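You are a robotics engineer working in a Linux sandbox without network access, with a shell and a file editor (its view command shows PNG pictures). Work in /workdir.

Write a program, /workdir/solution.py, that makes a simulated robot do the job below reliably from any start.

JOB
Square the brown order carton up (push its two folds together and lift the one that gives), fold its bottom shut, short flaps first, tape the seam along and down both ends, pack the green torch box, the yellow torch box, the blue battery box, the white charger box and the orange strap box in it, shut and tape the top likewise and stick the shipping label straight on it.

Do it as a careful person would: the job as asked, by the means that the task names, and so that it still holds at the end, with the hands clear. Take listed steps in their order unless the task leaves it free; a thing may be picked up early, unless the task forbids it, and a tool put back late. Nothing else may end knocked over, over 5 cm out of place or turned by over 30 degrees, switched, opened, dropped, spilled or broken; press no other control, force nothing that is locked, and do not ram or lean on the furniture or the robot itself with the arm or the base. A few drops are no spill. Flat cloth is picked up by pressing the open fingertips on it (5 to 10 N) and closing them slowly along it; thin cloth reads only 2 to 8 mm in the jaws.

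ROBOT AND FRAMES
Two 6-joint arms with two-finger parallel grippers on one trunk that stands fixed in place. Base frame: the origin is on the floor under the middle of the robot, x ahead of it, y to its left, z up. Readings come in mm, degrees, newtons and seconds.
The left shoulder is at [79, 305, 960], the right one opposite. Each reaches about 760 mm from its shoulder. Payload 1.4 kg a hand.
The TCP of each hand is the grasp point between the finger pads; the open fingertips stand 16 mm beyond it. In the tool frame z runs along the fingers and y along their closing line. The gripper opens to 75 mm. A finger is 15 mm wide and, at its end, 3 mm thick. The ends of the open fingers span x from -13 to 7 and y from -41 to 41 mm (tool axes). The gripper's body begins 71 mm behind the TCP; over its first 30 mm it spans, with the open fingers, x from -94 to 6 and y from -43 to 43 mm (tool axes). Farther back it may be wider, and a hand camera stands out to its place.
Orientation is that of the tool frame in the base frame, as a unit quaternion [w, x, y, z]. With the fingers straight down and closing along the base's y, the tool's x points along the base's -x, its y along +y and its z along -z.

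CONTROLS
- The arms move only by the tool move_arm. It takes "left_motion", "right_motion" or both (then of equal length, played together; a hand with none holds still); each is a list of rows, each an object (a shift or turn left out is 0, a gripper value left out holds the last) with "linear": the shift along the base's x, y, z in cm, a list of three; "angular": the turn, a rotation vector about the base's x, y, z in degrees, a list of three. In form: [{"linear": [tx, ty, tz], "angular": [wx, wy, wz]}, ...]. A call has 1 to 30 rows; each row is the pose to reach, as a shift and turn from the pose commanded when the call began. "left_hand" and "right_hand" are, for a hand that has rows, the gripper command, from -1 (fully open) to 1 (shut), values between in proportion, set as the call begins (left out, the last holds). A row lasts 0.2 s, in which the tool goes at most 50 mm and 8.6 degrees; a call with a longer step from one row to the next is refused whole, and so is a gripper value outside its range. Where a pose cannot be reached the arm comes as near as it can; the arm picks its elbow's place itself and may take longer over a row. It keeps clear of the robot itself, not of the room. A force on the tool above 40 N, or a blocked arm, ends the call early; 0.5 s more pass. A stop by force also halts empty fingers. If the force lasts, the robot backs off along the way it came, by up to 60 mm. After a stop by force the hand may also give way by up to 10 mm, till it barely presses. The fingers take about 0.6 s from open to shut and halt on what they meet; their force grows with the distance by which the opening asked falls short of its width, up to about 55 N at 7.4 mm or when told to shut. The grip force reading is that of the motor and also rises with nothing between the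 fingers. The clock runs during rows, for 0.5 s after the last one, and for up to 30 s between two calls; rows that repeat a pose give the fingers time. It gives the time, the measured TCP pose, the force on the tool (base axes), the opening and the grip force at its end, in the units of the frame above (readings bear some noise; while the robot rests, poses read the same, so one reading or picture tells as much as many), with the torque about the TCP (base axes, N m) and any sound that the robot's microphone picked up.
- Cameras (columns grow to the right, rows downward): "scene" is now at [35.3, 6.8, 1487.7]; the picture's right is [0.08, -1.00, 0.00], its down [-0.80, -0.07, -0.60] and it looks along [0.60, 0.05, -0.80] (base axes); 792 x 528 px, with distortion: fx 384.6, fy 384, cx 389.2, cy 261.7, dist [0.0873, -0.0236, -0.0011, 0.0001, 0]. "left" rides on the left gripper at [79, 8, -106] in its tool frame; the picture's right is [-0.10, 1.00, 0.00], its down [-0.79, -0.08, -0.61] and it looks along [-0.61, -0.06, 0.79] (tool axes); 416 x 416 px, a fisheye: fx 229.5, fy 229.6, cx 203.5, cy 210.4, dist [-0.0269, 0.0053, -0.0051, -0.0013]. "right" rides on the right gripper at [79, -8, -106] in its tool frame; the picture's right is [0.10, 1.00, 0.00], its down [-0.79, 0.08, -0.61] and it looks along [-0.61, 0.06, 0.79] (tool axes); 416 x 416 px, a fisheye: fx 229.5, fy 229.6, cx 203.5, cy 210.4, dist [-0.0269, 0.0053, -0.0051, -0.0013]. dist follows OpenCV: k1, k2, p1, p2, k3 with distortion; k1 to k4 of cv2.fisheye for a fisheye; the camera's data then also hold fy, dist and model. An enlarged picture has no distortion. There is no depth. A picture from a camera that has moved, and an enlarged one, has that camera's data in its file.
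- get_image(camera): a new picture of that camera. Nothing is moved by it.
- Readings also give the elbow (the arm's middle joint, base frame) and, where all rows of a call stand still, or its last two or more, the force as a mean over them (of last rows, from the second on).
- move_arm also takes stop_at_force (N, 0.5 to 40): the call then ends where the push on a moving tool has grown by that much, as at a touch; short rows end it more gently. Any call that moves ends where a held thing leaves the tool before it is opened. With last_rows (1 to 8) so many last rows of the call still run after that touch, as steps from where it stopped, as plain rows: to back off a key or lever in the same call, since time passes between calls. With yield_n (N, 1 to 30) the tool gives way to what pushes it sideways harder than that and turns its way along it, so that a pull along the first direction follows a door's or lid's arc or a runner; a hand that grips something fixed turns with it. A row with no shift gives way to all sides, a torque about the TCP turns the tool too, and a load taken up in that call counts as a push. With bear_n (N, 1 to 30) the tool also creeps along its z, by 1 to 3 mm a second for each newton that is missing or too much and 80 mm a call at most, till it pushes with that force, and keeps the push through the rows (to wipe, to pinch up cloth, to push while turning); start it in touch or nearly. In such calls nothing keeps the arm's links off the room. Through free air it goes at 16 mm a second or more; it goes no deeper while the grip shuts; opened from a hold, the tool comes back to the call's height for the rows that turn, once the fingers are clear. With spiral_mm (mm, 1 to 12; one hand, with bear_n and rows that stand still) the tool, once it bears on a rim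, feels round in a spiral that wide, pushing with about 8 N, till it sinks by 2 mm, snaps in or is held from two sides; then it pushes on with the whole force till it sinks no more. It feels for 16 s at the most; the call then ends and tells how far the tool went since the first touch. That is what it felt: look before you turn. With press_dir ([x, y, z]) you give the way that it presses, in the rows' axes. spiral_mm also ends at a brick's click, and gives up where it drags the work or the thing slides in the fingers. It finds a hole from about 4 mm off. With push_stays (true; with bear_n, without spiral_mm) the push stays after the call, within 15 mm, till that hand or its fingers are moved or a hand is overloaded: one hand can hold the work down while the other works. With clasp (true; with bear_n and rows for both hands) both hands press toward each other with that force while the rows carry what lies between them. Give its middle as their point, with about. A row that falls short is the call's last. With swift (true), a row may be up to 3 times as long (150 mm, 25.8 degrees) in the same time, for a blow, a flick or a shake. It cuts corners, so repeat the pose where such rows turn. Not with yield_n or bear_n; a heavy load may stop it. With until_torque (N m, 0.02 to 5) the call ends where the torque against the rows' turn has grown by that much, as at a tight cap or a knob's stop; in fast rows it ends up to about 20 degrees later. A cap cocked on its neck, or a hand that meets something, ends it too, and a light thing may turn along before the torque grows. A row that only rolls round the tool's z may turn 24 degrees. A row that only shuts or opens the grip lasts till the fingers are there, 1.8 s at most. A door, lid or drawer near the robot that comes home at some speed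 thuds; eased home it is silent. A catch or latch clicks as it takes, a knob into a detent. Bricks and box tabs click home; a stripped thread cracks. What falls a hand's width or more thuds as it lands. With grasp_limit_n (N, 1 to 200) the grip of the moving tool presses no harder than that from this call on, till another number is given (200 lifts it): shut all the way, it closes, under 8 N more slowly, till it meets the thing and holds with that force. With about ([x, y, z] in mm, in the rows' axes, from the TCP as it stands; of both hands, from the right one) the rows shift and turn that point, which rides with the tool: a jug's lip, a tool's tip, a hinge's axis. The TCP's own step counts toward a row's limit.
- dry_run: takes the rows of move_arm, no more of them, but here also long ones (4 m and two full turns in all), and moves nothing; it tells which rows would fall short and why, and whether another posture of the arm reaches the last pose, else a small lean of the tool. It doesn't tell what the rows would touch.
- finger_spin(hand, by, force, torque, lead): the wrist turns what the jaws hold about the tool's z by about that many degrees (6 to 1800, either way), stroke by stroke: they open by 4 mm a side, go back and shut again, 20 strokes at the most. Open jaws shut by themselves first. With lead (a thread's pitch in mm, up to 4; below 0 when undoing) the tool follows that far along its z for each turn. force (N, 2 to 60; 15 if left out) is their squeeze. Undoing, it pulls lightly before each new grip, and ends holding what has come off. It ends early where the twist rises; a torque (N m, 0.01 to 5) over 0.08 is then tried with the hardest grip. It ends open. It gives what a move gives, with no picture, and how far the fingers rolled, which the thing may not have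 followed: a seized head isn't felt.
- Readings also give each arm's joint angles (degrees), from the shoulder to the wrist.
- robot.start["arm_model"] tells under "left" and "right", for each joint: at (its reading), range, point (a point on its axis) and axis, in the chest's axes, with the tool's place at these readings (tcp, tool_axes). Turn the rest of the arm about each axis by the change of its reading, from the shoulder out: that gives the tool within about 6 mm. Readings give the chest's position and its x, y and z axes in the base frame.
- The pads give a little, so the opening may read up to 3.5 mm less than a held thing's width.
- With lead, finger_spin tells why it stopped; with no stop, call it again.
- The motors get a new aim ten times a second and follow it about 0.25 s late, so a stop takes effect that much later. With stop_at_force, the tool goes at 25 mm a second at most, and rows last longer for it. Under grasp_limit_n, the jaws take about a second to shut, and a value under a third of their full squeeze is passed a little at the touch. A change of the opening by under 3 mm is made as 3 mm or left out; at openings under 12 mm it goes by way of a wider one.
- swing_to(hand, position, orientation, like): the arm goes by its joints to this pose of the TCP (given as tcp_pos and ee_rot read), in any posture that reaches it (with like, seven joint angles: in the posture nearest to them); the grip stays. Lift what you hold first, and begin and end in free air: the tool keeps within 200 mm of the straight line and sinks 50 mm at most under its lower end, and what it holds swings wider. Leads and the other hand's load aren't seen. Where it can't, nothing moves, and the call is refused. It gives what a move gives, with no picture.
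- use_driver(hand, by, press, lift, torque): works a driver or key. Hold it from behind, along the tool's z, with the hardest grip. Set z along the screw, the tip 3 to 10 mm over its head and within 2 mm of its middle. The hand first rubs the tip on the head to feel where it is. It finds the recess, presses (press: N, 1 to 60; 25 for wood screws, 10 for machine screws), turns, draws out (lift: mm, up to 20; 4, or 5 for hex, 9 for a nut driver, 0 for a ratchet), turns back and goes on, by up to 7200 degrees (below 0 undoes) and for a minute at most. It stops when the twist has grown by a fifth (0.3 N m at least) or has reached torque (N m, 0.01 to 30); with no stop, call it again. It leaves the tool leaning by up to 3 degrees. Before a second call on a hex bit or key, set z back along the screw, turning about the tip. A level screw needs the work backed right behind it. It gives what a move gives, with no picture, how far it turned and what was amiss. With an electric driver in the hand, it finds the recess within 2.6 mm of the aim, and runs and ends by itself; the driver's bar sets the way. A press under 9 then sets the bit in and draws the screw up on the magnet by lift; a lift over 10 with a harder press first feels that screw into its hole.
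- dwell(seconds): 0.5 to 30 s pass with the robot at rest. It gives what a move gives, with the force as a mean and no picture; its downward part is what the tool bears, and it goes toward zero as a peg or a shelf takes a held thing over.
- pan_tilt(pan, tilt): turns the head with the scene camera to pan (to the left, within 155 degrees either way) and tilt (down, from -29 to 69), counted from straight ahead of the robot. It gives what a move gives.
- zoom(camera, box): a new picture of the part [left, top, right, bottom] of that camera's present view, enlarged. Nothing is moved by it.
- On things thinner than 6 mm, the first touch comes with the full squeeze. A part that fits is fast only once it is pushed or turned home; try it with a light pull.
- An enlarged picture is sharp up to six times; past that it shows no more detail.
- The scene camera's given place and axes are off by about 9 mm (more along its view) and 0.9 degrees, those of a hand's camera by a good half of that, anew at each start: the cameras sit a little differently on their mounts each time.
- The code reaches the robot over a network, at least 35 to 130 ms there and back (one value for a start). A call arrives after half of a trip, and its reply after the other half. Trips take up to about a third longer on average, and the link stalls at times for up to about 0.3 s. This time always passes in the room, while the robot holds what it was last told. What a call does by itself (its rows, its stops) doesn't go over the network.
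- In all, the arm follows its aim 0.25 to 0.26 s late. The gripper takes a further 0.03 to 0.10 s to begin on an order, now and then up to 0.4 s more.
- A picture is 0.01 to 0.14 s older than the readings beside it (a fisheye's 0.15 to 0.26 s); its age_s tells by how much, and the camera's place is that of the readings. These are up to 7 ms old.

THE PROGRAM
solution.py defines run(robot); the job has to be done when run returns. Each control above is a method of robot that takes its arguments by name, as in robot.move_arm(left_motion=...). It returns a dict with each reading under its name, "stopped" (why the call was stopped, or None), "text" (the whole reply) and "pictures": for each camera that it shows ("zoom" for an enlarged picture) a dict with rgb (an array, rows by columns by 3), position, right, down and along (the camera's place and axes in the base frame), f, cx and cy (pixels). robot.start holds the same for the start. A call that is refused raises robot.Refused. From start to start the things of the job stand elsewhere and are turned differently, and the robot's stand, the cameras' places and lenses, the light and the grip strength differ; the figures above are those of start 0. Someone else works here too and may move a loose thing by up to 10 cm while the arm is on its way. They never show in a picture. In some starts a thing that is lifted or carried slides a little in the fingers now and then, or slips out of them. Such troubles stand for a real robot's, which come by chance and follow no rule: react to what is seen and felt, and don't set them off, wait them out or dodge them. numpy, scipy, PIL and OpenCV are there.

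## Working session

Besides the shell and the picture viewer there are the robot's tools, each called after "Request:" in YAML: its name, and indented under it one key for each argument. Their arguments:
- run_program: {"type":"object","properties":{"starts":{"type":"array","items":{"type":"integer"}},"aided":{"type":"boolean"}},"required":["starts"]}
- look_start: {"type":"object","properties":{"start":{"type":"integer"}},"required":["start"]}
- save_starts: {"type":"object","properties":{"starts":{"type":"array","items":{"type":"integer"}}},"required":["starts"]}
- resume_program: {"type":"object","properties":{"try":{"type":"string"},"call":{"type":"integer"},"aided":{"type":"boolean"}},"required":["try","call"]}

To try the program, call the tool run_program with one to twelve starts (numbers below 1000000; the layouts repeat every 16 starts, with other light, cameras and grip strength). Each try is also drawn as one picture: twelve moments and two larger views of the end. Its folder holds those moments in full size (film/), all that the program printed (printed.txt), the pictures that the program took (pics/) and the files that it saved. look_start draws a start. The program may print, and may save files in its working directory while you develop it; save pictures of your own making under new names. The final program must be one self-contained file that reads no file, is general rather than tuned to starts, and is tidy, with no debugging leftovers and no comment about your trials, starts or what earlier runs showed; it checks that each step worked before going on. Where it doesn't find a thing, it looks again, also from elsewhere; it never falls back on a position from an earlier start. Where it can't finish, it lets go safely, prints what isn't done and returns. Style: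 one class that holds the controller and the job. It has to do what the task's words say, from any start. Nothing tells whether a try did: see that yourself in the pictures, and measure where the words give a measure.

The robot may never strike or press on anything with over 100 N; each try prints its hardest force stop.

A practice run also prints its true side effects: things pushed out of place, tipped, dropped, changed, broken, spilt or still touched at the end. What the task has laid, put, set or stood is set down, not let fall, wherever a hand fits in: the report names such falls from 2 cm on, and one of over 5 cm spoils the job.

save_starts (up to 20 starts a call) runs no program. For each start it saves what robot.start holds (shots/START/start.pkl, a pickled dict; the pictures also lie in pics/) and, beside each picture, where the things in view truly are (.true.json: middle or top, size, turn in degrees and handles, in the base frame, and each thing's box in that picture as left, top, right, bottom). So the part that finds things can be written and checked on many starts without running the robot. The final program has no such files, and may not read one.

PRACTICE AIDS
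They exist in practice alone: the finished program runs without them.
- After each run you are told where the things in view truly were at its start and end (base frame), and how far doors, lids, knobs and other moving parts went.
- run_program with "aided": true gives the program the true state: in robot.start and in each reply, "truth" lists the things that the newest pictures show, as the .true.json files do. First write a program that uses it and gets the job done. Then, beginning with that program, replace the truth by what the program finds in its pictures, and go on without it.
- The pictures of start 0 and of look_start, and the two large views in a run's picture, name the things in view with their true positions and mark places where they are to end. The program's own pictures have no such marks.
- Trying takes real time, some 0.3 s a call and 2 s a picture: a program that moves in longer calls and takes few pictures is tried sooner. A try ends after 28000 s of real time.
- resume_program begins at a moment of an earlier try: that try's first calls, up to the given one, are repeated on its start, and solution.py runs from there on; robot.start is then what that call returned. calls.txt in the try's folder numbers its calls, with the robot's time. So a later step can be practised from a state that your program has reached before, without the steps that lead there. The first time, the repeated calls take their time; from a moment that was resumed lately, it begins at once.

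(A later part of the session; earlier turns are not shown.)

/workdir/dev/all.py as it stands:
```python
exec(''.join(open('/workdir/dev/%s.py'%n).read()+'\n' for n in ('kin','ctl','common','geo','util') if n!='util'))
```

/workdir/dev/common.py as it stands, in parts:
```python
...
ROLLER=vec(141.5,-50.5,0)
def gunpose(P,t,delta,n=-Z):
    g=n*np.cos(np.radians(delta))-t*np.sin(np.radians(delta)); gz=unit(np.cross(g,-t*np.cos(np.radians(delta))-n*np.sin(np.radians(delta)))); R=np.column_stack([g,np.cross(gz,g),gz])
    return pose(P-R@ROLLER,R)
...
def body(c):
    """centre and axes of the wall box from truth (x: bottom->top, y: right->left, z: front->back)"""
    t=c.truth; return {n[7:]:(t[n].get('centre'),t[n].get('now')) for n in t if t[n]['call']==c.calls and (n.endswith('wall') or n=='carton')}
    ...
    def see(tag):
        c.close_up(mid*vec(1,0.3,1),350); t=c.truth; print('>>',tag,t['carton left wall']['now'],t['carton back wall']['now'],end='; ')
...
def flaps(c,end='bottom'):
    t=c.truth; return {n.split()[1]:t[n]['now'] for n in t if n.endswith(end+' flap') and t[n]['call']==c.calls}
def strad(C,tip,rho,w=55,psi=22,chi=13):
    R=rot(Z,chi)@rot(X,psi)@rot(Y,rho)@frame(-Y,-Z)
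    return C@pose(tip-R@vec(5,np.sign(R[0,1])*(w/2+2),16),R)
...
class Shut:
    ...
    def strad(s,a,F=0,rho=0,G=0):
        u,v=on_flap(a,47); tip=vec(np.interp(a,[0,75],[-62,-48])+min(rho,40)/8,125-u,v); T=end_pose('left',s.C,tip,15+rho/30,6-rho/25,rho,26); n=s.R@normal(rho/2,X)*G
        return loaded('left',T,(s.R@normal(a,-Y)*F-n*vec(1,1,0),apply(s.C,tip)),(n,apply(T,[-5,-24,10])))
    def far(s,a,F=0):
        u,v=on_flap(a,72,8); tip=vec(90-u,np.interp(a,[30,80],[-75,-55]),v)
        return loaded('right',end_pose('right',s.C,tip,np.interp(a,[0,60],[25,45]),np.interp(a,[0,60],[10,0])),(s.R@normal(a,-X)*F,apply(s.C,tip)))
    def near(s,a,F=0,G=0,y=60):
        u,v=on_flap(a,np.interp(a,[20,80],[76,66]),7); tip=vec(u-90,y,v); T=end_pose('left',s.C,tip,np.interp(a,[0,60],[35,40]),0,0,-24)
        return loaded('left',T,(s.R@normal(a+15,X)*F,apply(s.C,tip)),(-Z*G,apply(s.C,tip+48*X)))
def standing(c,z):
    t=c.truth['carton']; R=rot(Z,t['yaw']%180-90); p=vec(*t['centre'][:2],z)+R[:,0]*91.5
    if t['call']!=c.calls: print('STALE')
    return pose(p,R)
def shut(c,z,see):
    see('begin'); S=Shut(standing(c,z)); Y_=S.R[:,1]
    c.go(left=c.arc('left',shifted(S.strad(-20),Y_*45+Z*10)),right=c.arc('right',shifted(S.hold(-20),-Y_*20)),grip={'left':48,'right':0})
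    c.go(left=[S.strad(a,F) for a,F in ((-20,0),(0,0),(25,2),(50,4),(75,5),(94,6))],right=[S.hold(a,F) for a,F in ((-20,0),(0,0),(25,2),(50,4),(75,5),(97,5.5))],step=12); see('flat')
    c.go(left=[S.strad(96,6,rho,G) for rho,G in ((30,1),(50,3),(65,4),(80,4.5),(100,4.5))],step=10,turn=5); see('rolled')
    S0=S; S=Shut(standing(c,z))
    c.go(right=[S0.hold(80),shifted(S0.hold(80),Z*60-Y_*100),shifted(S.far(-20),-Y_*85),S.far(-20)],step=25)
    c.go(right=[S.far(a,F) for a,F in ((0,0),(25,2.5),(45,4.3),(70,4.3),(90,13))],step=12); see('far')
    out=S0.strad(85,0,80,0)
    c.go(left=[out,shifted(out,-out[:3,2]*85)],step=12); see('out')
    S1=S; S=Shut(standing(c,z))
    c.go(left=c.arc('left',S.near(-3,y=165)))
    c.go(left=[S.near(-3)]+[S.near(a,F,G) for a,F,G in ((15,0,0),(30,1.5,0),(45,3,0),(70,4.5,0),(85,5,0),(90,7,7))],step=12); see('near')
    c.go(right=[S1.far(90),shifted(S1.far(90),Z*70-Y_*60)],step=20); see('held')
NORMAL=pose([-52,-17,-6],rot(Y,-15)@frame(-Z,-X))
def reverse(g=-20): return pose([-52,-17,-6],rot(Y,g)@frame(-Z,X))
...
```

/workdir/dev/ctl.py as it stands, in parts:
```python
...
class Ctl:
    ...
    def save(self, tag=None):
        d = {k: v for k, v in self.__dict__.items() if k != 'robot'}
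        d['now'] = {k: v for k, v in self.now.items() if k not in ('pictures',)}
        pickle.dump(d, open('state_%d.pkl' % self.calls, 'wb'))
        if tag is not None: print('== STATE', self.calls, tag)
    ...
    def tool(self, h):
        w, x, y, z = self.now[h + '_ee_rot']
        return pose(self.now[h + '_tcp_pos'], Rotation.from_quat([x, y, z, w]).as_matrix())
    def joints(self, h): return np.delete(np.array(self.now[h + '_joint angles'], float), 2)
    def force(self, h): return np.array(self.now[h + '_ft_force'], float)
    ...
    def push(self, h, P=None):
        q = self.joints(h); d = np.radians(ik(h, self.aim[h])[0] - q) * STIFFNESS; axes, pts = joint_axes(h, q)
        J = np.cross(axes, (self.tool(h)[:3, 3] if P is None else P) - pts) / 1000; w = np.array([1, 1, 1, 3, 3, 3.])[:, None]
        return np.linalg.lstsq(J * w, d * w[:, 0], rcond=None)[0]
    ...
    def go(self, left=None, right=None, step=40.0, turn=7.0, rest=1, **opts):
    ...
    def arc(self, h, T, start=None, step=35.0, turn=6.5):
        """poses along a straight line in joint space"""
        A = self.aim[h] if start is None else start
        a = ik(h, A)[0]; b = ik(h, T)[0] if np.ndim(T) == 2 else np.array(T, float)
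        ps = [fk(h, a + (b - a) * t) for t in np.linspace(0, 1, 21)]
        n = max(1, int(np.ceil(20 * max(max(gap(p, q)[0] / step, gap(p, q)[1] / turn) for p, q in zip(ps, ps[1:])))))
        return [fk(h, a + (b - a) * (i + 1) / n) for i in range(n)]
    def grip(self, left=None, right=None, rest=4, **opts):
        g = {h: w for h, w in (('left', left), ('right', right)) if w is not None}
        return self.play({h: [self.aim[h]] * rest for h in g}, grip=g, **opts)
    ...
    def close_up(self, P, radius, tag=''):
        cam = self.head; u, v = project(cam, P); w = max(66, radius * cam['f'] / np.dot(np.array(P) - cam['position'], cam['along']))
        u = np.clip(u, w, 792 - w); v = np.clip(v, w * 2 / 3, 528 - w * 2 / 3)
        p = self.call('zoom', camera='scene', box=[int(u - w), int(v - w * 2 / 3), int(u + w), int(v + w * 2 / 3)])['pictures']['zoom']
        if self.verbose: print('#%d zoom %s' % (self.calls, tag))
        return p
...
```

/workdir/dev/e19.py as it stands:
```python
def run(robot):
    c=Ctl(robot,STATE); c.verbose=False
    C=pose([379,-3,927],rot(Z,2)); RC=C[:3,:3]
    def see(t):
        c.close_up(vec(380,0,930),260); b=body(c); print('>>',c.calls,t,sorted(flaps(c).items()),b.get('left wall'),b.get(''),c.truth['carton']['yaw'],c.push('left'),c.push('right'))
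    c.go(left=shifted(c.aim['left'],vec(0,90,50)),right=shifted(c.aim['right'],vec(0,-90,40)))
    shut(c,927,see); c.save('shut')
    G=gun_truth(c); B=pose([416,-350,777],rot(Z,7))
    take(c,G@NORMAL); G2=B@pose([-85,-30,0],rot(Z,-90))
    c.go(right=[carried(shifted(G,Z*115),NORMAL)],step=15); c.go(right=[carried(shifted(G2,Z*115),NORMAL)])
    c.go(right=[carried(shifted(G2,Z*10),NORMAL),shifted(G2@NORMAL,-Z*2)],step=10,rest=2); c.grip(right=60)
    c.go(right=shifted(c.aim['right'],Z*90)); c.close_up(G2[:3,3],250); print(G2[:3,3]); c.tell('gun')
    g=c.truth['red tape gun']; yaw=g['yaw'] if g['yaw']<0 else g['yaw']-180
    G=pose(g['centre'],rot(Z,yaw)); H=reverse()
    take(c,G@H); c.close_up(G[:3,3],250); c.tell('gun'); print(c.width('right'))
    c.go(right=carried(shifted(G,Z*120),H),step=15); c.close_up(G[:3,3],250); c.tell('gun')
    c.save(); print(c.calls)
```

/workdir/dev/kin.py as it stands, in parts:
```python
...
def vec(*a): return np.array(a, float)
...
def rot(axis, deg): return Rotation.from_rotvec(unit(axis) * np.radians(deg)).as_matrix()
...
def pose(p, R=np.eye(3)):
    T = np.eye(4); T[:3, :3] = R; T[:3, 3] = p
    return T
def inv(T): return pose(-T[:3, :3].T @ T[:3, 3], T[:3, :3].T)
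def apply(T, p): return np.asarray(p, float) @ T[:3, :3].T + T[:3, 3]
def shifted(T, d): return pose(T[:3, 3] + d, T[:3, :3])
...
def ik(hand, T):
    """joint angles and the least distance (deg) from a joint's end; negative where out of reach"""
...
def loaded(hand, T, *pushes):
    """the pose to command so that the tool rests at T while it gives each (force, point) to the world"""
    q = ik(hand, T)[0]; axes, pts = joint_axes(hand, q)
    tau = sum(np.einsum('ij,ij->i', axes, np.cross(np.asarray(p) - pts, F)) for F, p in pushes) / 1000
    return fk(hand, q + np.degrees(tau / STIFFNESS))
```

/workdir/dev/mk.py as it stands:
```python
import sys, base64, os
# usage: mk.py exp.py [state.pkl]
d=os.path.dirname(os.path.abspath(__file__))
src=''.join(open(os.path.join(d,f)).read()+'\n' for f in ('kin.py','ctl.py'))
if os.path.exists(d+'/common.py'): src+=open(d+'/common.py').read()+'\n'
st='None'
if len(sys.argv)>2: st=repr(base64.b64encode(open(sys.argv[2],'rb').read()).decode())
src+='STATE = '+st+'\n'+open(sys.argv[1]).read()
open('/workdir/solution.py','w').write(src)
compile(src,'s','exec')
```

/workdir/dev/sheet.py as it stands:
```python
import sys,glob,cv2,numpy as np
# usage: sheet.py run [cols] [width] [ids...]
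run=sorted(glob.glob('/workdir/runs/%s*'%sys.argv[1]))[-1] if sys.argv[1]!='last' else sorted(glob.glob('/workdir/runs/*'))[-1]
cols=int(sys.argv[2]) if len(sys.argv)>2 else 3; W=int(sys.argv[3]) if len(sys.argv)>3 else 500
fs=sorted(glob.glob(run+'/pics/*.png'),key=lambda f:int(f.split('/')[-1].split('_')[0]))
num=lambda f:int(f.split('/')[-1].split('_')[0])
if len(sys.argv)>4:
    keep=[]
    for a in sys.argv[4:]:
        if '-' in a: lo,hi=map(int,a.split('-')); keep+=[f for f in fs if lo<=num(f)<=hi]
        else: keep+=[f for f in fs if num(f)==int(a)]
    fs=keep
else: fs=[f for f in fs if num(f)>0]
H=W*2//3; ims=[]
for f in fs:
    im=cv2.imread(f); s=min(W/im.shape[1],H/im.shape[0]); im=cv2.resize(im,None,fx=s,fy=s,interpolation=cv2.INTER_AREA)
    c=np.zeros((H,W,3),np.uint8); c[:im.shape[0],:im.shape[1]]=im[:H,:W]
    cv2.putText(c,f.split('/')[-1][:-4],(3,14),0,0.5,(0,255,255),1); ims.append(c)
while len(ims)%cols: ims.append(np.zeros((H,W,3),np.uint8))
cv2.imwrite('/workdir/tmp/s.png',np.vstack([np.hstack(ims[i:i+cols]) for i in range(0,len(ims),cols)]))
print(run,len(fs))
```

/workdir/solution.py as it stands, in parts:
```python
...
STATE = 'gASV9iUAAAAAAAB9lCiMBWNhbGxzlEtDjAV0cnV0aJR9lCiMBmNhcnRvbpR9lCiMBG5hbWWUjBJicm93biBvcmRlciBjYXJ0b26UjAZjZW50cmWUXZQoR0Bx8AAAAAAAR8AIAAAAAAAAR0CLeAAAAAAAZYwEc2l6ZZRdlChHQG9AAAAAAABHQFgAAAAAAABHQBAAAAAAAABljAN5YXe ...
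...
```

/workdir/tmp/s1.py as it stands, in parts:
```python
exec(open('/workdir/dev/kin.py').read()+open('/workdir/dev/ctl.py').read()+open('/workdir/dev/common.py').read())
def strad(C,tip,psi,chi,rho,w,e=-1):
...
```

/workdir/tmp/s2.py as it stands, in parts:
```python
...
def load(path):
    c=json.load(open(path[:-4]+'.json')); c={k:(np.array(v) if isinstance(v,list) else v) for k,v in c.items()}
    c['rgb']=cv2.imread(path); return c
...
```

Request:
resume_program:
  try: "040_start9"
  call: 67
  aided: true

```text
start 9: the program crashed; ended at 132 s after 11 calls; force stops 0; side effects: od carton back bottom is still touched; picture: runs/048_start9/film.png
truly, at the start (base frame, mm): brown order carton middle [399.0, 126.0, 742.0], turned -87.0 degrees; green torch box middle [551.0, 375.0, 776.0], turned -128.0 degrees; brown order carton inside top [357.0, 124.0, 833.0], turned -87.0 degrees; yellow torch box middle [480.0, 431.0, 776.0], turned -128.0 degrees; blue battery box middle [450.0, 521.0, 759.0], turned -128.0 degrees; white charger box middle [385.0, 440.0, 765.0], turned -128.0 degrees; orange strap box middle [363.0, 524.0, 760.0], turned -128.0 degrees; shipping label middle [488.0, -412.0, 823.0], turned -83.0 degrees; brown order carton back bottom flap middle [314.0, -58.0, 752.0], turned to 0.0 degrees (shut 90.0, open 0.0); brown order carton front bottom flap middle [305.0, 122.0, 742.0], turned to 0.0 degrees (shut 90.0, open 0.0); brown order carton back wall middle [407.0, -54.0, 752.0], turned to 178.0 degrees (shut 90.0, open 0.0); brown order carton left bottom flap middle [308.0, 157.0, 749.0], turned to 0.0 degrees (shut 90.0, open 0.0); order board middle [457.0, 449.0, 744.0], turned -128.0 degrees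; brown order carton left wall middle [397.0, 161.0, 749.0], turned to 2.0 degrees (shut 90.0, open 0.0); brown order carton back top flap middle [501.0, -49.0, 752.0], turned to 0.0 degrees (shut 90.0, open 0.0); brown order carton left top flap middle [487.0, 165.0, 749.0], turned to 0.0 degrees (shut 90.0, open 0.0)
truly, at the end (base frame, mm): brown order carton middle [287.0, 35.0, 879.0], turned -99.0 degrees; green torch box middle [551.0, 375.0, 776.0], turned -128.0 degrees; yellow torch box middle [480.0, 431.0, 776.0], turned -128.0 degrees; blue battery box middle [450.0, 521.0, 759.0], turned -128.0 degrees; white charger box middle [385.0, 440.0, 765.0], turned -128.0 degrees; orange strap box middle [363.0, 524.0, 760.0], turned -128.0 degrees; shipping label middle [488.0, -412.0, 823.0], turned -83.0 degrees; brown order carton right bottom flap middle [366.0, -62.0, 924.0], turned to 89.6 degrees (shut 90.0, open 0.0); brown order carton back bottom flap middle [423.0, 9.0, 934.0], turned to 81.9 degrees (shut 90.0, open 0.0); brown order carton right wall middle [358.0, -107.0, 879.0], turned to 88.1 degrees (shut 90.0, open 0.0); brown order carton left bottom flap middle [388.0, 99.0, 924.0], turned to 89.1 degrees (shut 90.0, open 0.0); brown order carton front bottom flap middle [307.0, 32.0, 968.0], turned to 26.8 degrees (shut 90.0, open 0.0); brown order carton left wall middle [397.0, 144.0, 879.0], turned to 88.1 degrees (shut 90.0, open 0.0); brown order carton back wall middle [468.0, 2.0, 879.0], turned to 91.9 degrees (shut 90.0, open 0.0); brown order carton right top flap middle [358.0, -107.0, 789.0], turned to -0.1 degrees (shut 90.0, open 0.0); brown order carton back top flap middle [469.0, 2.0, 785.0], turned to -1.9 degrees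 (shut 90.0, open 0.0)
truly, parts that move: brown order carton back bottom flap turns from 90 (shut) to 0 (open) degrees: 0 at the start, -1.5 to 90.3 on the way, 81.9 at the end; brown order carton front bottom flap turns from 90 (shut) to 0 (open) degrees: 0 at the start, -0.9 to 49.2 on the way, 26.8 at the end; brown order carton back wall turns from 90 (shut) to 0 (open) degrees: 178 at the start, 88 to 178 on the way, 91.9 at the end; brown order carton left bottom flap turns from 90 (shut) to 0 (open) degrees: 0 at the start, 0 to 94.4 on the way, 89.1 at the end; brown order carton left wall turns from 90 (shut) to 0 (open) degrees: 2 at the start, 2 to 92 on the way, 88.1 at the end; brown order carton back top flap turns from 90 (shut) to 0 (open) degrees: 0 at the start, -1.9 to 0 on the way, -1.9 at the end; brown order carton left top flap turns from 90 (shut) to 0 (open) degrees: 0 at the start, 0 to 0 on the way, -0 at the end; brown order carton right bottom flap turns from 90 (shut) to 0 (open) degrees: 57.8 at the start, 57.8 to 95.4 on the way, 89.6 at the end
>> 69 begin [('back', -1.5), ('front', -0.9), ('left', 56.6), ('right', 57.8)] ([375.0, 124.0, 879.0], 87.9) ([287.0, -3.0, 879.0], None) -88.0 [-0.3 -0.2  0.5] [-0.1  0.5 -0.6]
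>> 72 flat [('back', -1.5), ('front', -0.9), ('left', 94.4), ('right', 95.4)] ([375.0, 124.0, 879.0], 88.0) ([288.0, -3.0, 879.0], None) -88.0 [ 0.4 -2.9 -6.2] [ 0.6  0.7 -5.3]
>> 74 rolled [('back', -1.3), ('front', 48.3), ('left', 94.2), ('right', 94.4)] ([399.0, 123.0, 879.0], 92.0) ([301.0, -3.0, 882.0], None) -93.0 [ 0.5  2.2 -8.5] [-1.9  0.8 -4. ]
>> 77 far [('back', 90.3), ('front', 49.2), ('left', 93.8), ('right', 90.0)] ([401.0, 124.0, 878.0], 92.0) ([302.0, -1.0, 879.0], None) -93.0 [ 0.1  1.8 -7.9] [ -2.1   1.5 -10.5]
   ! ['stopped in row 12 (left hand): the held thing left the tool; the commanded pose is now the measured one']
stopped at call 78
```

```bash
cd /workdir && python3 - <<'E'
s=open('dev/common.py').read()
i=s.index("    out=S0.strad(85"); j=s.index("    c.go(right=[S1.far(90)")
s=s[:i]+'''    c.go(left=[S0.strad(92,0,70),S0.strad(88,0,40),shifted(S0.strad(88,0,5),Z*15)],step=12); see('out')
    S1=S; S=Shut(standing(c,z))
    c.go(left=[S.near(8)]+[S.near(a,F,G) for a,F,G in ((15,0,0),(30,1.5,0),(45,3,0),(70,4.5,0),(85,5,0),(90,7,7))],step=12); see('near')
'''+s[j:]
open('dev/common.py','w').write(s)
E
python3 dev/mk.py dev/e19.py runs/040_start9/state_67.pkl
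```

```text
(no output)
```

Request:
resume_program:
  try: "040_start9"
  call: 67
  aided: true

```text
start 9: the program crashed; ended at 131 s after 11 calls; force stops 0; side effects: od carton back bottom is still touched; od carton front bottom is still touched; picture: runs/049_start9/film.png
truly, at the start (base frame, mm): brown order carton middle [399.0, 126.0, 742.0], turned -87.0 degrees; green torch box middle [551.0, 375.0, 776.0], turned -128.0 degrees; brown order carton inside top [357.0, 124.0, 833.0], turned -87.0 degrees; yellow torch box middle [480.0, 431.0, 776.0], turned -128.0 degrees; blue battery box middle [450.0, 521.0, 759.0], turned -128.0 degrees; white charger box middle [385.0, 440.0, 765.0], turned -128.0 degrees; orange strap box middle [363.0, 524.0, 760.0], turned -128.0 degrees; shipping label middle [488.0, -412.0, 823.0], turned -83.0 degrees; brown order carton back bottom flap middle [314.0, -58.0, 752.0], turned to 0.0 degrees (shut 90.0, open 0.0); brown order carton front bottom flap middle [305.0, 122.0, 742.0], turned to 0.0 degrees (shut 90.0, open 0.0); brown order carton back wall middle [407.0, -54.0, 752.0], turned to 178.0 degrees (shut 90.0, open 0.0); brown order carton left bottom flap middle [308.0, 157.0, 749.0], turned to 0.0 degrees (shut 90.0, open 0.0); order board middle [457.0, 449.0, 744.0], turned -128.0 degrees; brown order carton left wall middle [397.0, 161.0, 749.0], turned to 2.0 degrees (shut 90.0, open 0.0); brown order carton back top flap middle [501.0, -49.0, 752.0], turned to 0.0 degrees (shut 90.0, open 0.0); brown order carton left top flap middle [487.0, 165.0, 749.0], turned to 0.0 degrees (shut 90.0, open 0.0)
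truly, at the end (base frame, mm): brown order carton middle [298.0, 0.0, 881.0], turned -93.0 degrees; green torch box middle [551.0, 375.0, 776.0], turned -128.0 degrees; brown order carton inside top [390.0, -5.0, 922.0], turned -93.0 degrees; yellow torch box middle [480.0, 431.0, 776.0], turned -128.0 degrees; blue battery box middle [450.0, 521.0, 759.0], turned -128.0 degrees; white charger box middle [385.0, 440.0, 765.0], turned -128.0 degrees; orange strap box middle [363.0, 524.0, 760.0], turned -128.0 degrees; shipping label middle [488.0, -412.0, 823.0], turned -83.0 degrees; brown order carton right bottom flap middle [385.0, -83.0, 924.0], turned to 89.2 degrees (shut 90.0, open 0.0); brown order carton left bottom flap middle [396.0, 79.0, 924.0], turned to 89.6 degrees (shut 90.0, open 0.0); brown order carton front bottom flap middle [327.0, -2.0, 965.0], turned to 37.7 degrees (shut 90.0, open 0.0); brown order carton back bottom flap middle [437.0, -1.0, 932.0], turned to 83.8 degrees (shut 90.0, open 0.0); brown order carton right wall middle [384.0, -128.0, 879.0], turned to 92.0 degrees (shut 90.0, open 0.0); brown order carton left wall middle [396.0, 125.0, 880.0], turned to 92.0 degrees (shut 90.0, open 0.0); brown order carton back wall middle [482.0, -3.0, 879.0], turned to 88.0 degrees (shut 90.0, open 0.0); brown order carton right top flap middle [383.0, -128.0, 789.0], turned to -0.1 degrees (shut 90.0, open 0.0)
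truly, parts that move: brown order carton back bottom flap turns from 90 (shut) to 0 (open) degrees: 0 at the start, -1.5 to 90.3 on the way, 83.8 at the end; brown order carton front bottom flap turns from 90 (shut) to 0 (open) degrees: 0 at the start, -0.9 to 49.2 on the way, 37.7 at the end; brown order carton back wall turns from 90 (shut) to 0 (open) degrees: 178 at the start, 88 to 178 on the way, 88 at the end; brown order carton left bottom flap turns from 90 (shut) to 0 (open) degrees: 0 at the start, 0 to 94.4 on the way, 89.6 at the end; brown order carton left wall turns from 90 (shut) to 0 (open) degrees: 2 at the start, 2 to 92 on the way, 92 at the end; brown order carton back top flap turns from 90 (shut) to 0 (open) degrees: 0 at the start, 0 to 0 on the way, 0 at the end; brown order carton left top flap turns from 90 (shut) to 0 (open) degrees: 0 at the start, 0 to 0 on the way, -0 at the end; brown order carton right bottom flap turns from 90 (shut) to 0 (open) degrees: 57.8 at the start, 57.8 to 95.4 on the way, 89.2 at the end
>> 69 begin [('back', -1.5), ('front', -0.9), ('left', 56.6), ('right', 57.8)] ([375.0, 124.0, 879.0], 87.9) ([287.0, -3.0, 879.0], None) -88.0 [-0.3 -0.2  0.5] [-0.1  0.5 -0.6]
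>> 72 flat [('back', -1.5), ('front', -0.9), ('left', 94.4), ('right', 95.4)] ([375.0, 124.0, 879.0], 88.0) ([288.0, -3.0, 879.0], None) -88.0 [ 0.4 -2.9 -6.2] [ 0.6  0.7 -5.3]
>> 74 rolled [('back', -1.3), ('front', 48.3), ('left', 94.2), ('right', 94.4)] ([399.0, 123.0, 879.0], 92.0) ([301.0, -3.0, 882.0], None) -93.0 [ 0.5  2.2 -8.5] [-1.9  0.8 -4. ]
>> 77 far [('back', 90.3), ('front', 49.2), ('left', 93.8), ('right', 90.0)] ([401.0, 124.0, 878.0], 92.0) ([302.0, -1.0, 879.0], None) -93.0 [ 0.1  1.8 -7.9] [ -2.1   1.5 -10.5]
   ! ['stopped in row 5 (left hand): the held thing left the tool; the commanded pose is now the measured one']
stopped at call 78
```

```bash
cd /workdir && python3 - <<'E'
s=open('dev/common.py').read()
s=s.replace("shifted(S0.strad(88,0,5),Z*15)],step=12)","shifted(S0.strad(88,0,5),Z*15)],step=12,grip={'left':57})").replace("0,0,-24)","0,0,-28.5)").replace("tip+48*X","tip+57*X").replace("[76,66]","[76,62]")
open('dev/common.py','w').write(s)
E
python3 dev/mk.py dev/e19.py runs/040_start9/state_67.pkl
```

```text
(no output)
```

Request:
resume_program:
  try: "040_start9"
  call: 67
  aided: true

```text
start 9: the program ran to its end; ended at 178 s after 33 calls; force stops 0; side effects: od gun is still touched; od carton left bottom is still touched; od carton front bottom is still touched; od carton back bottom is still touched; picture: runs/050_start9/film.png
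truly, at the start (base frame, mm): brown order carton middle [399.0, 126.0, 742.0], turned -87.0 degrees; green torch box middle [551.0, 375.0, 776.0], turned -128.0 degrees; brown order carton inside top [357.0, 124.0, 833.0], turned -87.0 degrees; yellow torch box middle [480.0, 431.0, 776.0], turned -128.0 degrees; blue battery box middle [450.0, 521.0, 759.0], turned -128.0 degrees; white charger box middle [385.0, 440.0, 765.0], turned -128.0 degrees; orange strap box middle [363.0, 524.0, 760.0], turned -128.0 degrees; shipping label middle [488.0, -412.0, 823.0], turned -83.0 degrees; brown order carton back bottom flap middle [314.0, -58.0, 752.0], turned to 0.0 degrees (shut 90.0, open 0.0); brown order carton front bottom flap middle [305.0, 122.0, 742.0], turned to 0.0 degrees (shut 90.0, open 0.0); brown order carton back wall middle [407.0, -54.0, 752.0], turned to 178.0 degrees (shut 90.0, open 0.0); brown order carton left bottom flap middle [308.0, 157.0, 749.0], turned to 0.0 degrees (shut 90.0, open 0.0); order board middle [457.0, 449.0, 744.0], turned -128.0 degrees; brown order carton left wall middle [397.0, 161.0, 749.0], turned to 2.0 degrees (shut 90.0, open 0.0); brown order carton back top flap middle [501.0, -49.0, 752.0], turned to 0.0 degrees (shut 90.0, open 0.0); brown order carton left top flap middle [487.0, 165.0, 749.0], turned to 0.0 degrees (shut 90.0, open 0.0)
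truly, at the end (base frame, mm): brown order carton middle [292.0, 0.0, 879.0], turned -93.0 degrees; green torch box middle [551.0, 375.0, 776.0], turned -128.0 degrees; brown order carton inside top [383.0, -5.0, 920.0], turned -93.0 degrees; yellow torch box middle [480.0, 431.0, 776.0], turned -128.0 degrees; blue battery box middle [450.0, 521.0, 759.0], turned -128.0 degrees; white charger box middle [385.0, 440.0, 765.0], turned -128.0 degrees; orange strap box middle [363.0, 524.0, 760.0], turned -128.0 degrees; shipping label middle [488.0, -412.0, 823.0], turned -83.0 degrees; brown order carton left bottom flap middle [390.0, 79.0, 923.0], turned to 90.0 degrees (shut 90.0, open 0.0); brown order carton front bottom flap middle [337.0, -3.0, 933.0], turned to 81.6 degrees (shut 90.0, open 0.0); red tape gun middle [329.0, -391.0, 899.0], turned -84.0 degrees; brown order carton left wall middle [390.0, 124.0, 878.0], turned to 92.0 degrees (shut 90.0, open 0.0); brown order carton back bottom flap middle [430.0, -1.0, 927.0], turned to 89.8 degrees (shut 90.0, open 0.0); brown order carton back wall middle [475.0, -4.0, 878.0], turned to 88.0 degrees (shut 90.0, open 0.0); brown order carton right bottom flap middle [377.0, -83.0, 923.0], turned to 89.7 degrees (shut 90.0, open 0.0); brown order carton left top flap middle [390.0, 125.0, 788.0], turned to -0.0 degrees (shut 90.0, open 0.0)
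truly, parts that move: brown order carton back bottom flap turns from 90 (shut) to 0 (open) degrees: 0 at the start, -1.5 to 90.3 on the way, 89.8 at the end; brown order carton front bottom flap turns from 90 (shut) to 0 (open) degrees: 0 at the start, -0.9 to 81.6 on the way, 81.6 at the end; brown order carton back wall turns from 90 (shut) to 0 (open) degrees: 178 at the start, 88 to 178 on the way, 88 at the end; brown order carton left bottom flap turns from 90 (shut) to 0 (open) degrees: 0 at the start, 0 to 95.3 on the way, 90 at the end; brown order carton left wall turns from 90 (shut) to 0 (open) degrees: 2 at the start, 2 to 92 on the way, 92 at the end; brown order carton back top flap turns from 90 (shut) to 0 (open) degrees: 0 at the start, 0 to 0 on the way, 0 at the end; brown order carton left top flap turns from 90 (shut) to 0 (open) degrees: 0 at the start, 0 to 0 on the way, -0 at the end; brown order carton right bottom flap turns from 90 (shut) to 0 (open) degrees: 57.8 at the start, 57.8 to 96.4 on the way, 89.7 at the end
>> 69 begin [('back', -1.5), ('front', -0.9), ('left', 56.6), ('right', 57.8)] ([375.0, 124.0, 879.0], 87.9) ([287.0, -3.0, 879.0], None) -88.0 [-0.3 -0.2  0.5] [-0.1  0.5 -0.6]
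>> 72 flat [('back', -1.5), ('front', -0.9), ('left', 95.3), ('right', 96.4)] ([375.0, 124.0, 879.0], 87.9) ([287.0, -3.0, 879.0], None) -88.0 [-0.  -1.9 -5.5] [ 0.6  0.5 -4.9]
>> 74 rolled [('back', -1.3), ('front', 48.0), ('left', 94.1), ('right', 95.1)] ([400.0, 123.0, 879.0], 92.0) ([302.0, -2.0, 882.0], None) -93.0 [ 0.4  1.8 -8.6] [-2.   0.5 -3.6]
>> 77 far [('back', 90.3), ('front', 49.4), ('left', 93.9), ('right', 90.0)] ([403.0, 124.0, 877.0], 92.0) ([304.0, -1.0, 879.0], None) -93.0 [-0.5  1.9 -7.8] [ -2.3   1.2 -10. ]
>> 79 out [('back', 90.3), ('front', 18.5), ('left', 90.0), ('right', 90.0)] ([392.0, 124.0, 878.0], 92.0) ([293.0, 0.0, 879.0], None) -93.0 [ 0.3 -3.4 -0.7] [ -0.8   1.9 -11.8]
>> 81 near [('back', 90.3), ('front', 81.5), ('left', 90.0), ('right', 90.0)] ([391.0, 124.0, 878.0], 92.0) ([292.0, 0.0, 879.0], None) -93.0 [  0.9  -1.  -14.7] [ -0.6   1.9 -11.9]
>> 83 held [('back', 89.9), ('front', 81.6), ('left', 90.0), ('right', 89.7)] ([391.0, 125.0, 878.0], 92.0) ([292.0, 0.0, 879.0], None) -93.0 [  1.   -1.  -14.7] [ 0.1  0.1 -0.1]
== STATE 83 shut
[ 335.3 -390.1  777. ]
     T red tape gun {'centre': [332.0, -391.0, 777.0], 'size': [307.0, 125.0, 58.0], 'yaw': -83.0, 'tilt': 0, 'foot_top_z': [748.0, 806.0], 'handles': [[304.0, -301.0, 777.0]]}
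     T red tape gun {'centre': [331.0, -391.0, 777.0], 'size': [307.0, 125.0, 58.0], 'yaw': -83.0, 'tilt': 0, 'foot_top_z': [748.0, 806.0], 'handles': [[303.0, -301.0, 777.0]]}
21.8
     T red tape gun {'centre': [329.0, -391.0, 899.0], 'size': [307.0, 125.0, 58.0], 'yaw': -84.0, 'tilt': 0, 'foot_top_z': [869.0, 929.0], 'handles': [[302.0, -300.0, 899.0]]}
100
```

```bash
cd /workdir
cat > tmp/s5.py <<'E'
exec(open('/workdir/dev/all.py').read())
for g in (-20,0):
  H=reverse(g)
  for xc,yc,yaw,zt in ((383,-3,-3,929),(450,0,0,929),(383,0,20,929),(450,0,20,929),(383,0,0,839),(450,0,0,839),(450,0,20,839)):
    C=pose([xc,yc,zt],rot(Z,yaw)); print(g,xc,yc,yaw,zt,end=': ')
    for s,z in ((-140,-55),(-128,12),(0,12),(128,12),(140,-55),(170,-70)):
        ok=[d for d in range(-100,120,5) if ik('right',C@gunpose(vec(0,s,z),Y,d)@H)[1]>3]
        print((min(ok),max(ok)) if ok else None,end=' ')
    print()
E
python3 tmp/s5.py
```

```text
-20 383 -3 -3 929: (-65, 75) (-75, 75) (-70, 30) (-75, 0) (-65, 10) (-65, 5) 
-20 450 0 0 929: (-70, 95) (-80, 95) (-80, 30) (-80, 0) (-70, 5) (-70, 5) 
-20 383 0 20 929: (-85, 95) (-90, 100) (-80, 95) (-80, 25) (-70, 35) (-65, 30) 
-20 450 0 20 929: (-90, 100) (-95, 105) (-90, 100) (-85, 25) (-75, 35) (-75, 25) 
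-20 383 0 0 839: (-50, 75) (-65, 75) (-60, 45) (-65, 15) (-55, 20) (-55, 15) 
-20 450 0 0 839: (-55, 95) (-65, 95) (-65, 45) (-65, 10) (-60, 15) (-60, 10) 
-20 450 0 20 839: (-90, 95) (-90, 100) (-75, 100) (-70, 40) (-65, 45) (-60, 35) 
0 383 -3 -3 929: (-35, 110) (-55, 110) (-60, 110) (-70, 30) (-55, 35) (-55, 25) 
0 450 0 0 929: (-55, 110) (-70, 110) (-70, 110) (-75, 25) (-60, 30) (-60, 25) 
0 383 0 20 929: (-60, 90) (-80, 105) (-70, 110) (-70, 110) (-55, 90) (-55, 70) 
0 450 0 20 929: (-80, 100) (-90, 110) (-80, 110) (-80, 110) (-60, 80) (-60, 65) 
0 383 0 0 839: (-10, 95) (-30, 110) (-45, 110) (-50, 45) (-35, 40) (-35, 35) 
0 450 0 0 839: (-25, 110) (-45, 110) (-50, 105) (-55, 35) (-40, 35) (-45, 25) 
0 450 0 20 839: (-50, 70) (-70, 95) (-55, 110) (-55, 90) (-40, 75) (-40, 60) 
```

```bash
cd /workdir && cat >> dev/common.py <<'E'
def seam_point(s,half=128.3,r=12):
    """roller centre, inward normal for arc length s from the seam's middle"""
    a=abs(s); g=np.sign(s) or 1; q=r*np.pi/2
    if a<=half: return vec(0,s,r),-Z
    f=min(a-half,q)/r
    return vec(0,g*(half+r*np.sin(f)),r*np.cos(f)-max(0,a-half-q)),-vec(0,g*np.sin(f),np.cos(f))
def taping(C,H,s,d,F=0,off=0,pull=0):
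    P,n=seam_point(s); G=C@gunpose(P-n*off,Y,d); t=np.cross(X,n)
    return loaded('right',G@H,(Z*4.5,apply(G,[12,0,0])),(C[:3,:3]@(n*F+t*pull),apply(G,ROLLER)))
E
cat > dev/e20.py <<'E'
def run(robot):
    c=Ctl(robot,STATE); c.verbose=False
    C=pose([383.5,-3,929],rot(Z,-3)); H=reverse(-20); at=lambda *a,**k: taping(C,H,*a,**k)
    def see(t,P=None,r=200):
        G=c.tool('right')@inv(H); Q=apply(G,ROLLER); c.close_up(vec(383,-60,940) if P is None else P,r); b=body(c); g=c.truth['red tape gun']
        print('>>',c.calls,t,'roller',apply(inv(C),Q),'gun',G[:3,3],g['centre'],g['yaw'],g['tilt'],sorted(flaps(c).items())[:2],b.get(''),c.push('right',Q)-Z*4.5)
    a=at(-200,-25,off=50)
    c.go(right=c.arc('right',shifted(a,vec(0,-30,60)))); c.go(right=a,step=20); see('near')
    c.go(right=[at(-200,-25),at(-200,-25,6)],step=8,rest=4); see('on wall')
    c.go(right=[at(s,-25,6) for s in (-170,-147)],step=8); see('edge')
    c.go(right=[at(s,d,F) for s,d,F in ((-141,-20,6),(-135,-15,7),(-128,-10,9),(-110,0,10))],step=8); see('top')
    c.go(right=[at(-60,0,10)],step=8); see('-60')
    c.go(right=[at(-30,0,10)],step=8); see('-30'); print([n for n in c.truth])
    c.save()
E
python3 dev/mk.py dev/e20.py runs/050_start9/state_100.pkl
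```

```text
(no output)
```

Request:
resume_program:
  try: "050_start9"
  call: 100
  aided: true

```text
start 9: the program ran to its end; ended at 200 s after 13 calls; force stops 0; side effects: od gun is still touched; od carton left bottom is still touched; od carton front bottom is still touched; od carton back bottom is still touched; picture: runs/051_start9/film.png
truly, at the start (base frame, mm): brown order carton middle [399.0, 126.0, 742.0], turned -87.0 degrees; green torch box middle [551.0, 375.0, 776.0], turned -128.0 degrees; brown order carton inside top [357.0, 124.0, 833.0], turned -87.0 degrees; yellow torch box middle [480.0, 431.0, 776.0], turned -128.0 degrees; blue battery box middle [450.0, 521.0, 759.0], turned -128.0 degrees; white charger box middle [385.0, 440.0, 765.0], turned -128.0 degrees; orange strap box middle [363.0, 524.0, 760.0], turned -128.0 degrees; shipping label middle [488.0, -412.0, 823.0], turned -83.0 degrees; brown order carton back bottom flap middle [314.0, -58.0, 752.0], turned to 0.0 degrees (shut 90.0, open 0.0); brown order carton front bottom flap middle [305.0, 122.0, 742.0], turned to 0.0 degrees (shut 90.0, open 0.0); brown order carton back wall middle [407.0, -54.0, 752.0], turned to 178.0 degrees (shut 90.0, open 0.0); brown order carton left bottom flap middle [308.0, 157.0, 749.0], turned to 0.0 degrees (shut 90.0, open 0.0); order board middle [457.0, 449.0, 744.0], turned -128.0 degrees; brown order carton left wall middle [397.0, 161.0, 749.0], turned to 2.0 degrees (shut 90.0, open 0.0); brown order carton back top flap middle [501.0, -49.0, 752.0], turned to 0.0 degrees (shut 90.0, open 0.0); brown order carton left top flap middle [487.0, 165.0, 749.0], turned to 0.0 degrees (shut 90.0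, open 0.0)
truly, at the end (base frame, mm): brown order carton middle [292.0, 0.0, 879.0], turned -93.0 degrees; green torch box middle [551.0, 375.0, 776.0], turned -128.0 degrees; brown order carton inside top [383.0, -5.0, 921.0], turned -93.0 degrees; yellow torch box middle [480.0, 431.0, 776.0], turned -128.0 degrees; blue battery box middle [450.0, 521.0, 759.0], turned -128.0 degrees; white charger box middle [385.0, 440.0, 765.0], turned -128.0 degrees; orange strap box middle [363.0, 524.0, 760.0], turned -128.0 degrees; shipping label middle [488.0, -412.0, 823.0], turned -83.0 degrees; brown order carton left bottom flap middle [389.0, 79.0, 923.0], turned to 89.8 degrees (shut 90.0, open 0.0); brown order carton front bottom flap middle [337.0, -3.0, 934.0], turned to 81.4 degrees (shut 90.0, open 0.0); red tape gun middle [344.0, -143.0, 1033.0], turned -125.0 degrees; brown order carton left wall middle [390.0, 125.0, 878.0], turned to 91.9 degrees (shut 90.0, open 0.0); brown order carton back bottom flap middle [430.0, -1.0, 927.0], turned to 89.5 degrees (shut 90.0, open 0.0); brown order carton back wall middle [475.0, -4.0, 878.0], turned to 88.1 degrees (shut 90.0, open 0.0); brown order carton right bottom flap middle [378.0, -83.0, 923.0], turned to 89.7 degrees (shut 90.0, open 0.0); brown order carton left top flap middle [390.0, 125.0, 788.0], turned to -0.0 degrees (shut 90.0, open 0.0)
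truly, parts that move: brown order carton back bottom flap turns from 90 (shut) to 0 (open) degrees: 0 at the start, -1.5 to 90.3 on the way, 89.5 at the end; brown order carton front bottom flap turns from 90 (shut) to 0 (open) degrees: 0 at the start, -0.9 to 81.6 on the way, 81.4 at the end; brown order carton back wall turns from 90 (shut) to 0 (open) degrees: 178 at the start, 88 to 178 on the way, 88.1 at the end; brown order carton left bottom flap turns from 90 (shut) to 0 (open) degrees: 0 at the start, 0 to 95.3 on the way, 89.8 at the end; brown order carton left wall turns from 90 (shut) to 0 (open) degrees: 2 at the start, 2 to 92 on the way, 91.9 at the end; brown order carton back top flap turns from 90 (shut) to 0 (open) degrees: 0 at the start, 0 to 0 on the way, 0 at the end; brown order carton left top flap turns from 90 (shut) to 0 (open) degrees: 0 at the start, 0 to 0 on the way, -0 at the end; brown order carton right bottom flap turns from 90 (shut) to 0 (open) degrees: 57.8 at the start, 57.8 to 96.4 on the way, 89.7 at the end
>> 103 near roller [   5.  -192.5  -47.2] gun [ 370.4 -300.6  988.9] [362.0, -300.0, 989.0] 90.0 89 [('back', 89.7), ('front', 81.6)] ([292.0, 0.0, 879.0], None) [ 0.9 -0.2 -1.8]
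   ! ['heard: rip']
>> 105 on wall roller [   4.8 -137.4  -45.3] gun [ 372.9 -246.3  990. ] [365.0, -249.0, 989.0] 89.0 90 [('back', 89.7), ('front', 81.6)] ([292.0, 0.0, 879.0], None) [-0.3  4.6 -0.6]
   ! ['heard: rip']
>> 107 edge roller [   0.9 -132.8    6.3] gun [ 371.5 -243.1 1040.1] [364.0, -245.0, 1039.0] 91.0 89 [('back', 89.7), ('front', 81.5)] ([292.0, 0.0, 879.0], None) [-1.   3.4  0.3]
   ! ['heard: snap']
>> 109 top roller [ -53.6 -157.8  -42.9] gun [ 347.7 -183.7 1031.8] [341.0, -183.0, 1030.0] -145.0 77 [('back', 89.5), ('front', 81.4)] ([292.0, 0.0, 879.0], None) [-0.3 -0.3 -0.1]
>> 111 -60 roller [ -52.1 -142.1  -42.7] gun [ 350.2 -152.8 1033.9] [343.0, -153.0, 1032.0] -131.0 77 [('back', 89.5), ('front', 81.4)] ([292.0, 0.0, 879.0], None) [ 0.1  1.8 -0.8]
>> 113 -30 roller [ -52.8 -143.3  -40.9] gun [ 350.5 -141.9 1035.9] [344.0, -143.0, 1033.0] -125.0 77 [('back', 89.5), ('front', 81.4)] ([292.0, 0.0, 879.0], None) [ 0.3  3.6 -1.4]
['carton', 'green torch box', 'carton inside', 'yellow torch box', 'blue battery box', 'white charger box', 'orange strap box', 'shipping label', 'carton back bottom flap', 'carton front bottom flap', 'carton back wall', 'carton left bottom flap', 'order board', 'carton left wall', 'carton back top flap', 'carton left top flap', 'packing tools board', 'label feeder', 'red tape gun', 'carton right bottom flap', 'carton right wall', 'carton right top flap']
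```

```bash
cd /workdir && python3 dev/sheet.py last 3 520; python3 - <<'E'
exec(open('/workdir/dev/all.py').read())
for n in (103,105,107,109,111,113):
    st=pickle.load(open('/workdir/runs/051_start9/state_%d.pkl'%n,'rb')); c=Ctl.__new__(Ctl); c.__dict__.update(st)
    print(n,c.joints('right'),ik('right',c.aim['right']),c.tool('right')[:3,3],c.aim['right'][:3,3],c.now['right_elbow'],c.now['clock'],c.force('right'))
st=pickle.load(open('/workdir/runs/051_start9/state_108.pkl','rb')); print(st['now']['text'])
E
```

```text
/workdir/runs/051_start9 7
103 [-13.3 -39.3 145.6   1.7  72.1  20.4] (array([-13. , -40.1, 144.7,  -3. ,  71.6,  21.2]), np.float64(30.269068745623372)) [ 375.1 -307.3 1043.3] [ 383.  -305.2 1072.1] [-82.8, -266.0, 1164.0] 185.7 [-0.9 -0.7 -3.4]
105 [  4.1 -40.3 146.5   0.4  88.4  26. ] (array([  4.8, -40.7, 145. ,  -5.3,  80.5,  33.1]), np.float64(30.019353091819823)) [ 377.1 -253.4 1044.4] [ 379.9 -221.7 1085.1] [-89.9, -311.0, 1161.0] 189.6 [ 0.2 -6.4 -3. ]
107 [  4.  -39.5 134.7  11.7  87.3  26.5] (array([  4.8, -40. , 132.7,   6.4,  80.5,  33.1]), np.float64(42.26116310424243)) [ 376.2 -250.9 1094.4] [ 377.6 -222.  1136.8] [-88.0, -310.2, 1163.9] 191.8 [-0.6 -3.9 -6.7]
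109 [ 41.7 -18.3 113.9  34.6 129.3  16.8] (array([ 41.6, -18.3, 112.1,  33.4, 130.7,  16.4]), np.float64(47.295163549826015)) [ 362.8 -158.3 1078.2] [ 369.5 -157.5 1095.2] [13.1, -342.0, 1210.9] 195.8 [-0.3 -0.4 -5.3]
111 [ 48.6  -9.3 106.7  38.8 137.1  19.2] (array([ 48.9,  -9.6, 105. ,  35. , 136.8,  21.4]), np.float64(41.247820282249194)) [ 365.4 -122.8 1077.4] [ 373.6 -107.8 1096.5] [45.0, -317.0, 1219.9] 198.1 [-0.5 -1.9 -4.4]
113 [ 51.6  -3.7 101.5  43.4 141.7  20.6] (array([ 52.4,  -4. ,  99.7,  36.7, 139.5,  24.2]), np.float64(38.47864658037017)) [ 366.4 -108.5 1076.6] [ 375.9  -77.6 1096.8] [62.2, -297.9, 1222.9] 199.7 [ 0.2 -2.9 -2.3]
clock: 195.8
left_tcp_pos: [361.3, 70.3, 941.1]
left_ee_rot: [0.243, 0.631, 0.651, -0.346]
left_ft_force: [-0.8, 0.5, 14.4]
left_moment: [-0.09, 0.14, 0.05]
left_grip_width: 57.1
left_gripper_force: 1.0
left_joint angles: [22.2, 14.9, 0.0, 103.3, 46.7, 41.7, -59.3]
left_elbow: [141.0, 267.2, 1215.0]
right_tcp_pos: [362.8, -158.3, 1078.2]
right_ee_rot: [0.495, -0.046, 0.865, -0.072]
right_ft_force: [-0.3, -0.4, -5.3]
right_moment: [0.11, -0.06, -0.01]
right_grip_width: 21.8
right_gripper_force: 49.9
right_joint angles: [41.7, -18.3, 0.0, 113.9, 34.6, 129.3, 16.8]
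right_elbow: [13.1, -342.0, 1210.9]
right joints allow a turn about the tool's z of: [100.0, -140.0]
chest position: [0.0, -0.1, 959.8]
chest axes: [[1.0, 0.0, 0.0001], [0.0, 1.0, 0.0001], [-0.0001, -0.0001, 1.0]]
head pan, tilt: [3.9, 59.0]
heard: snap
```

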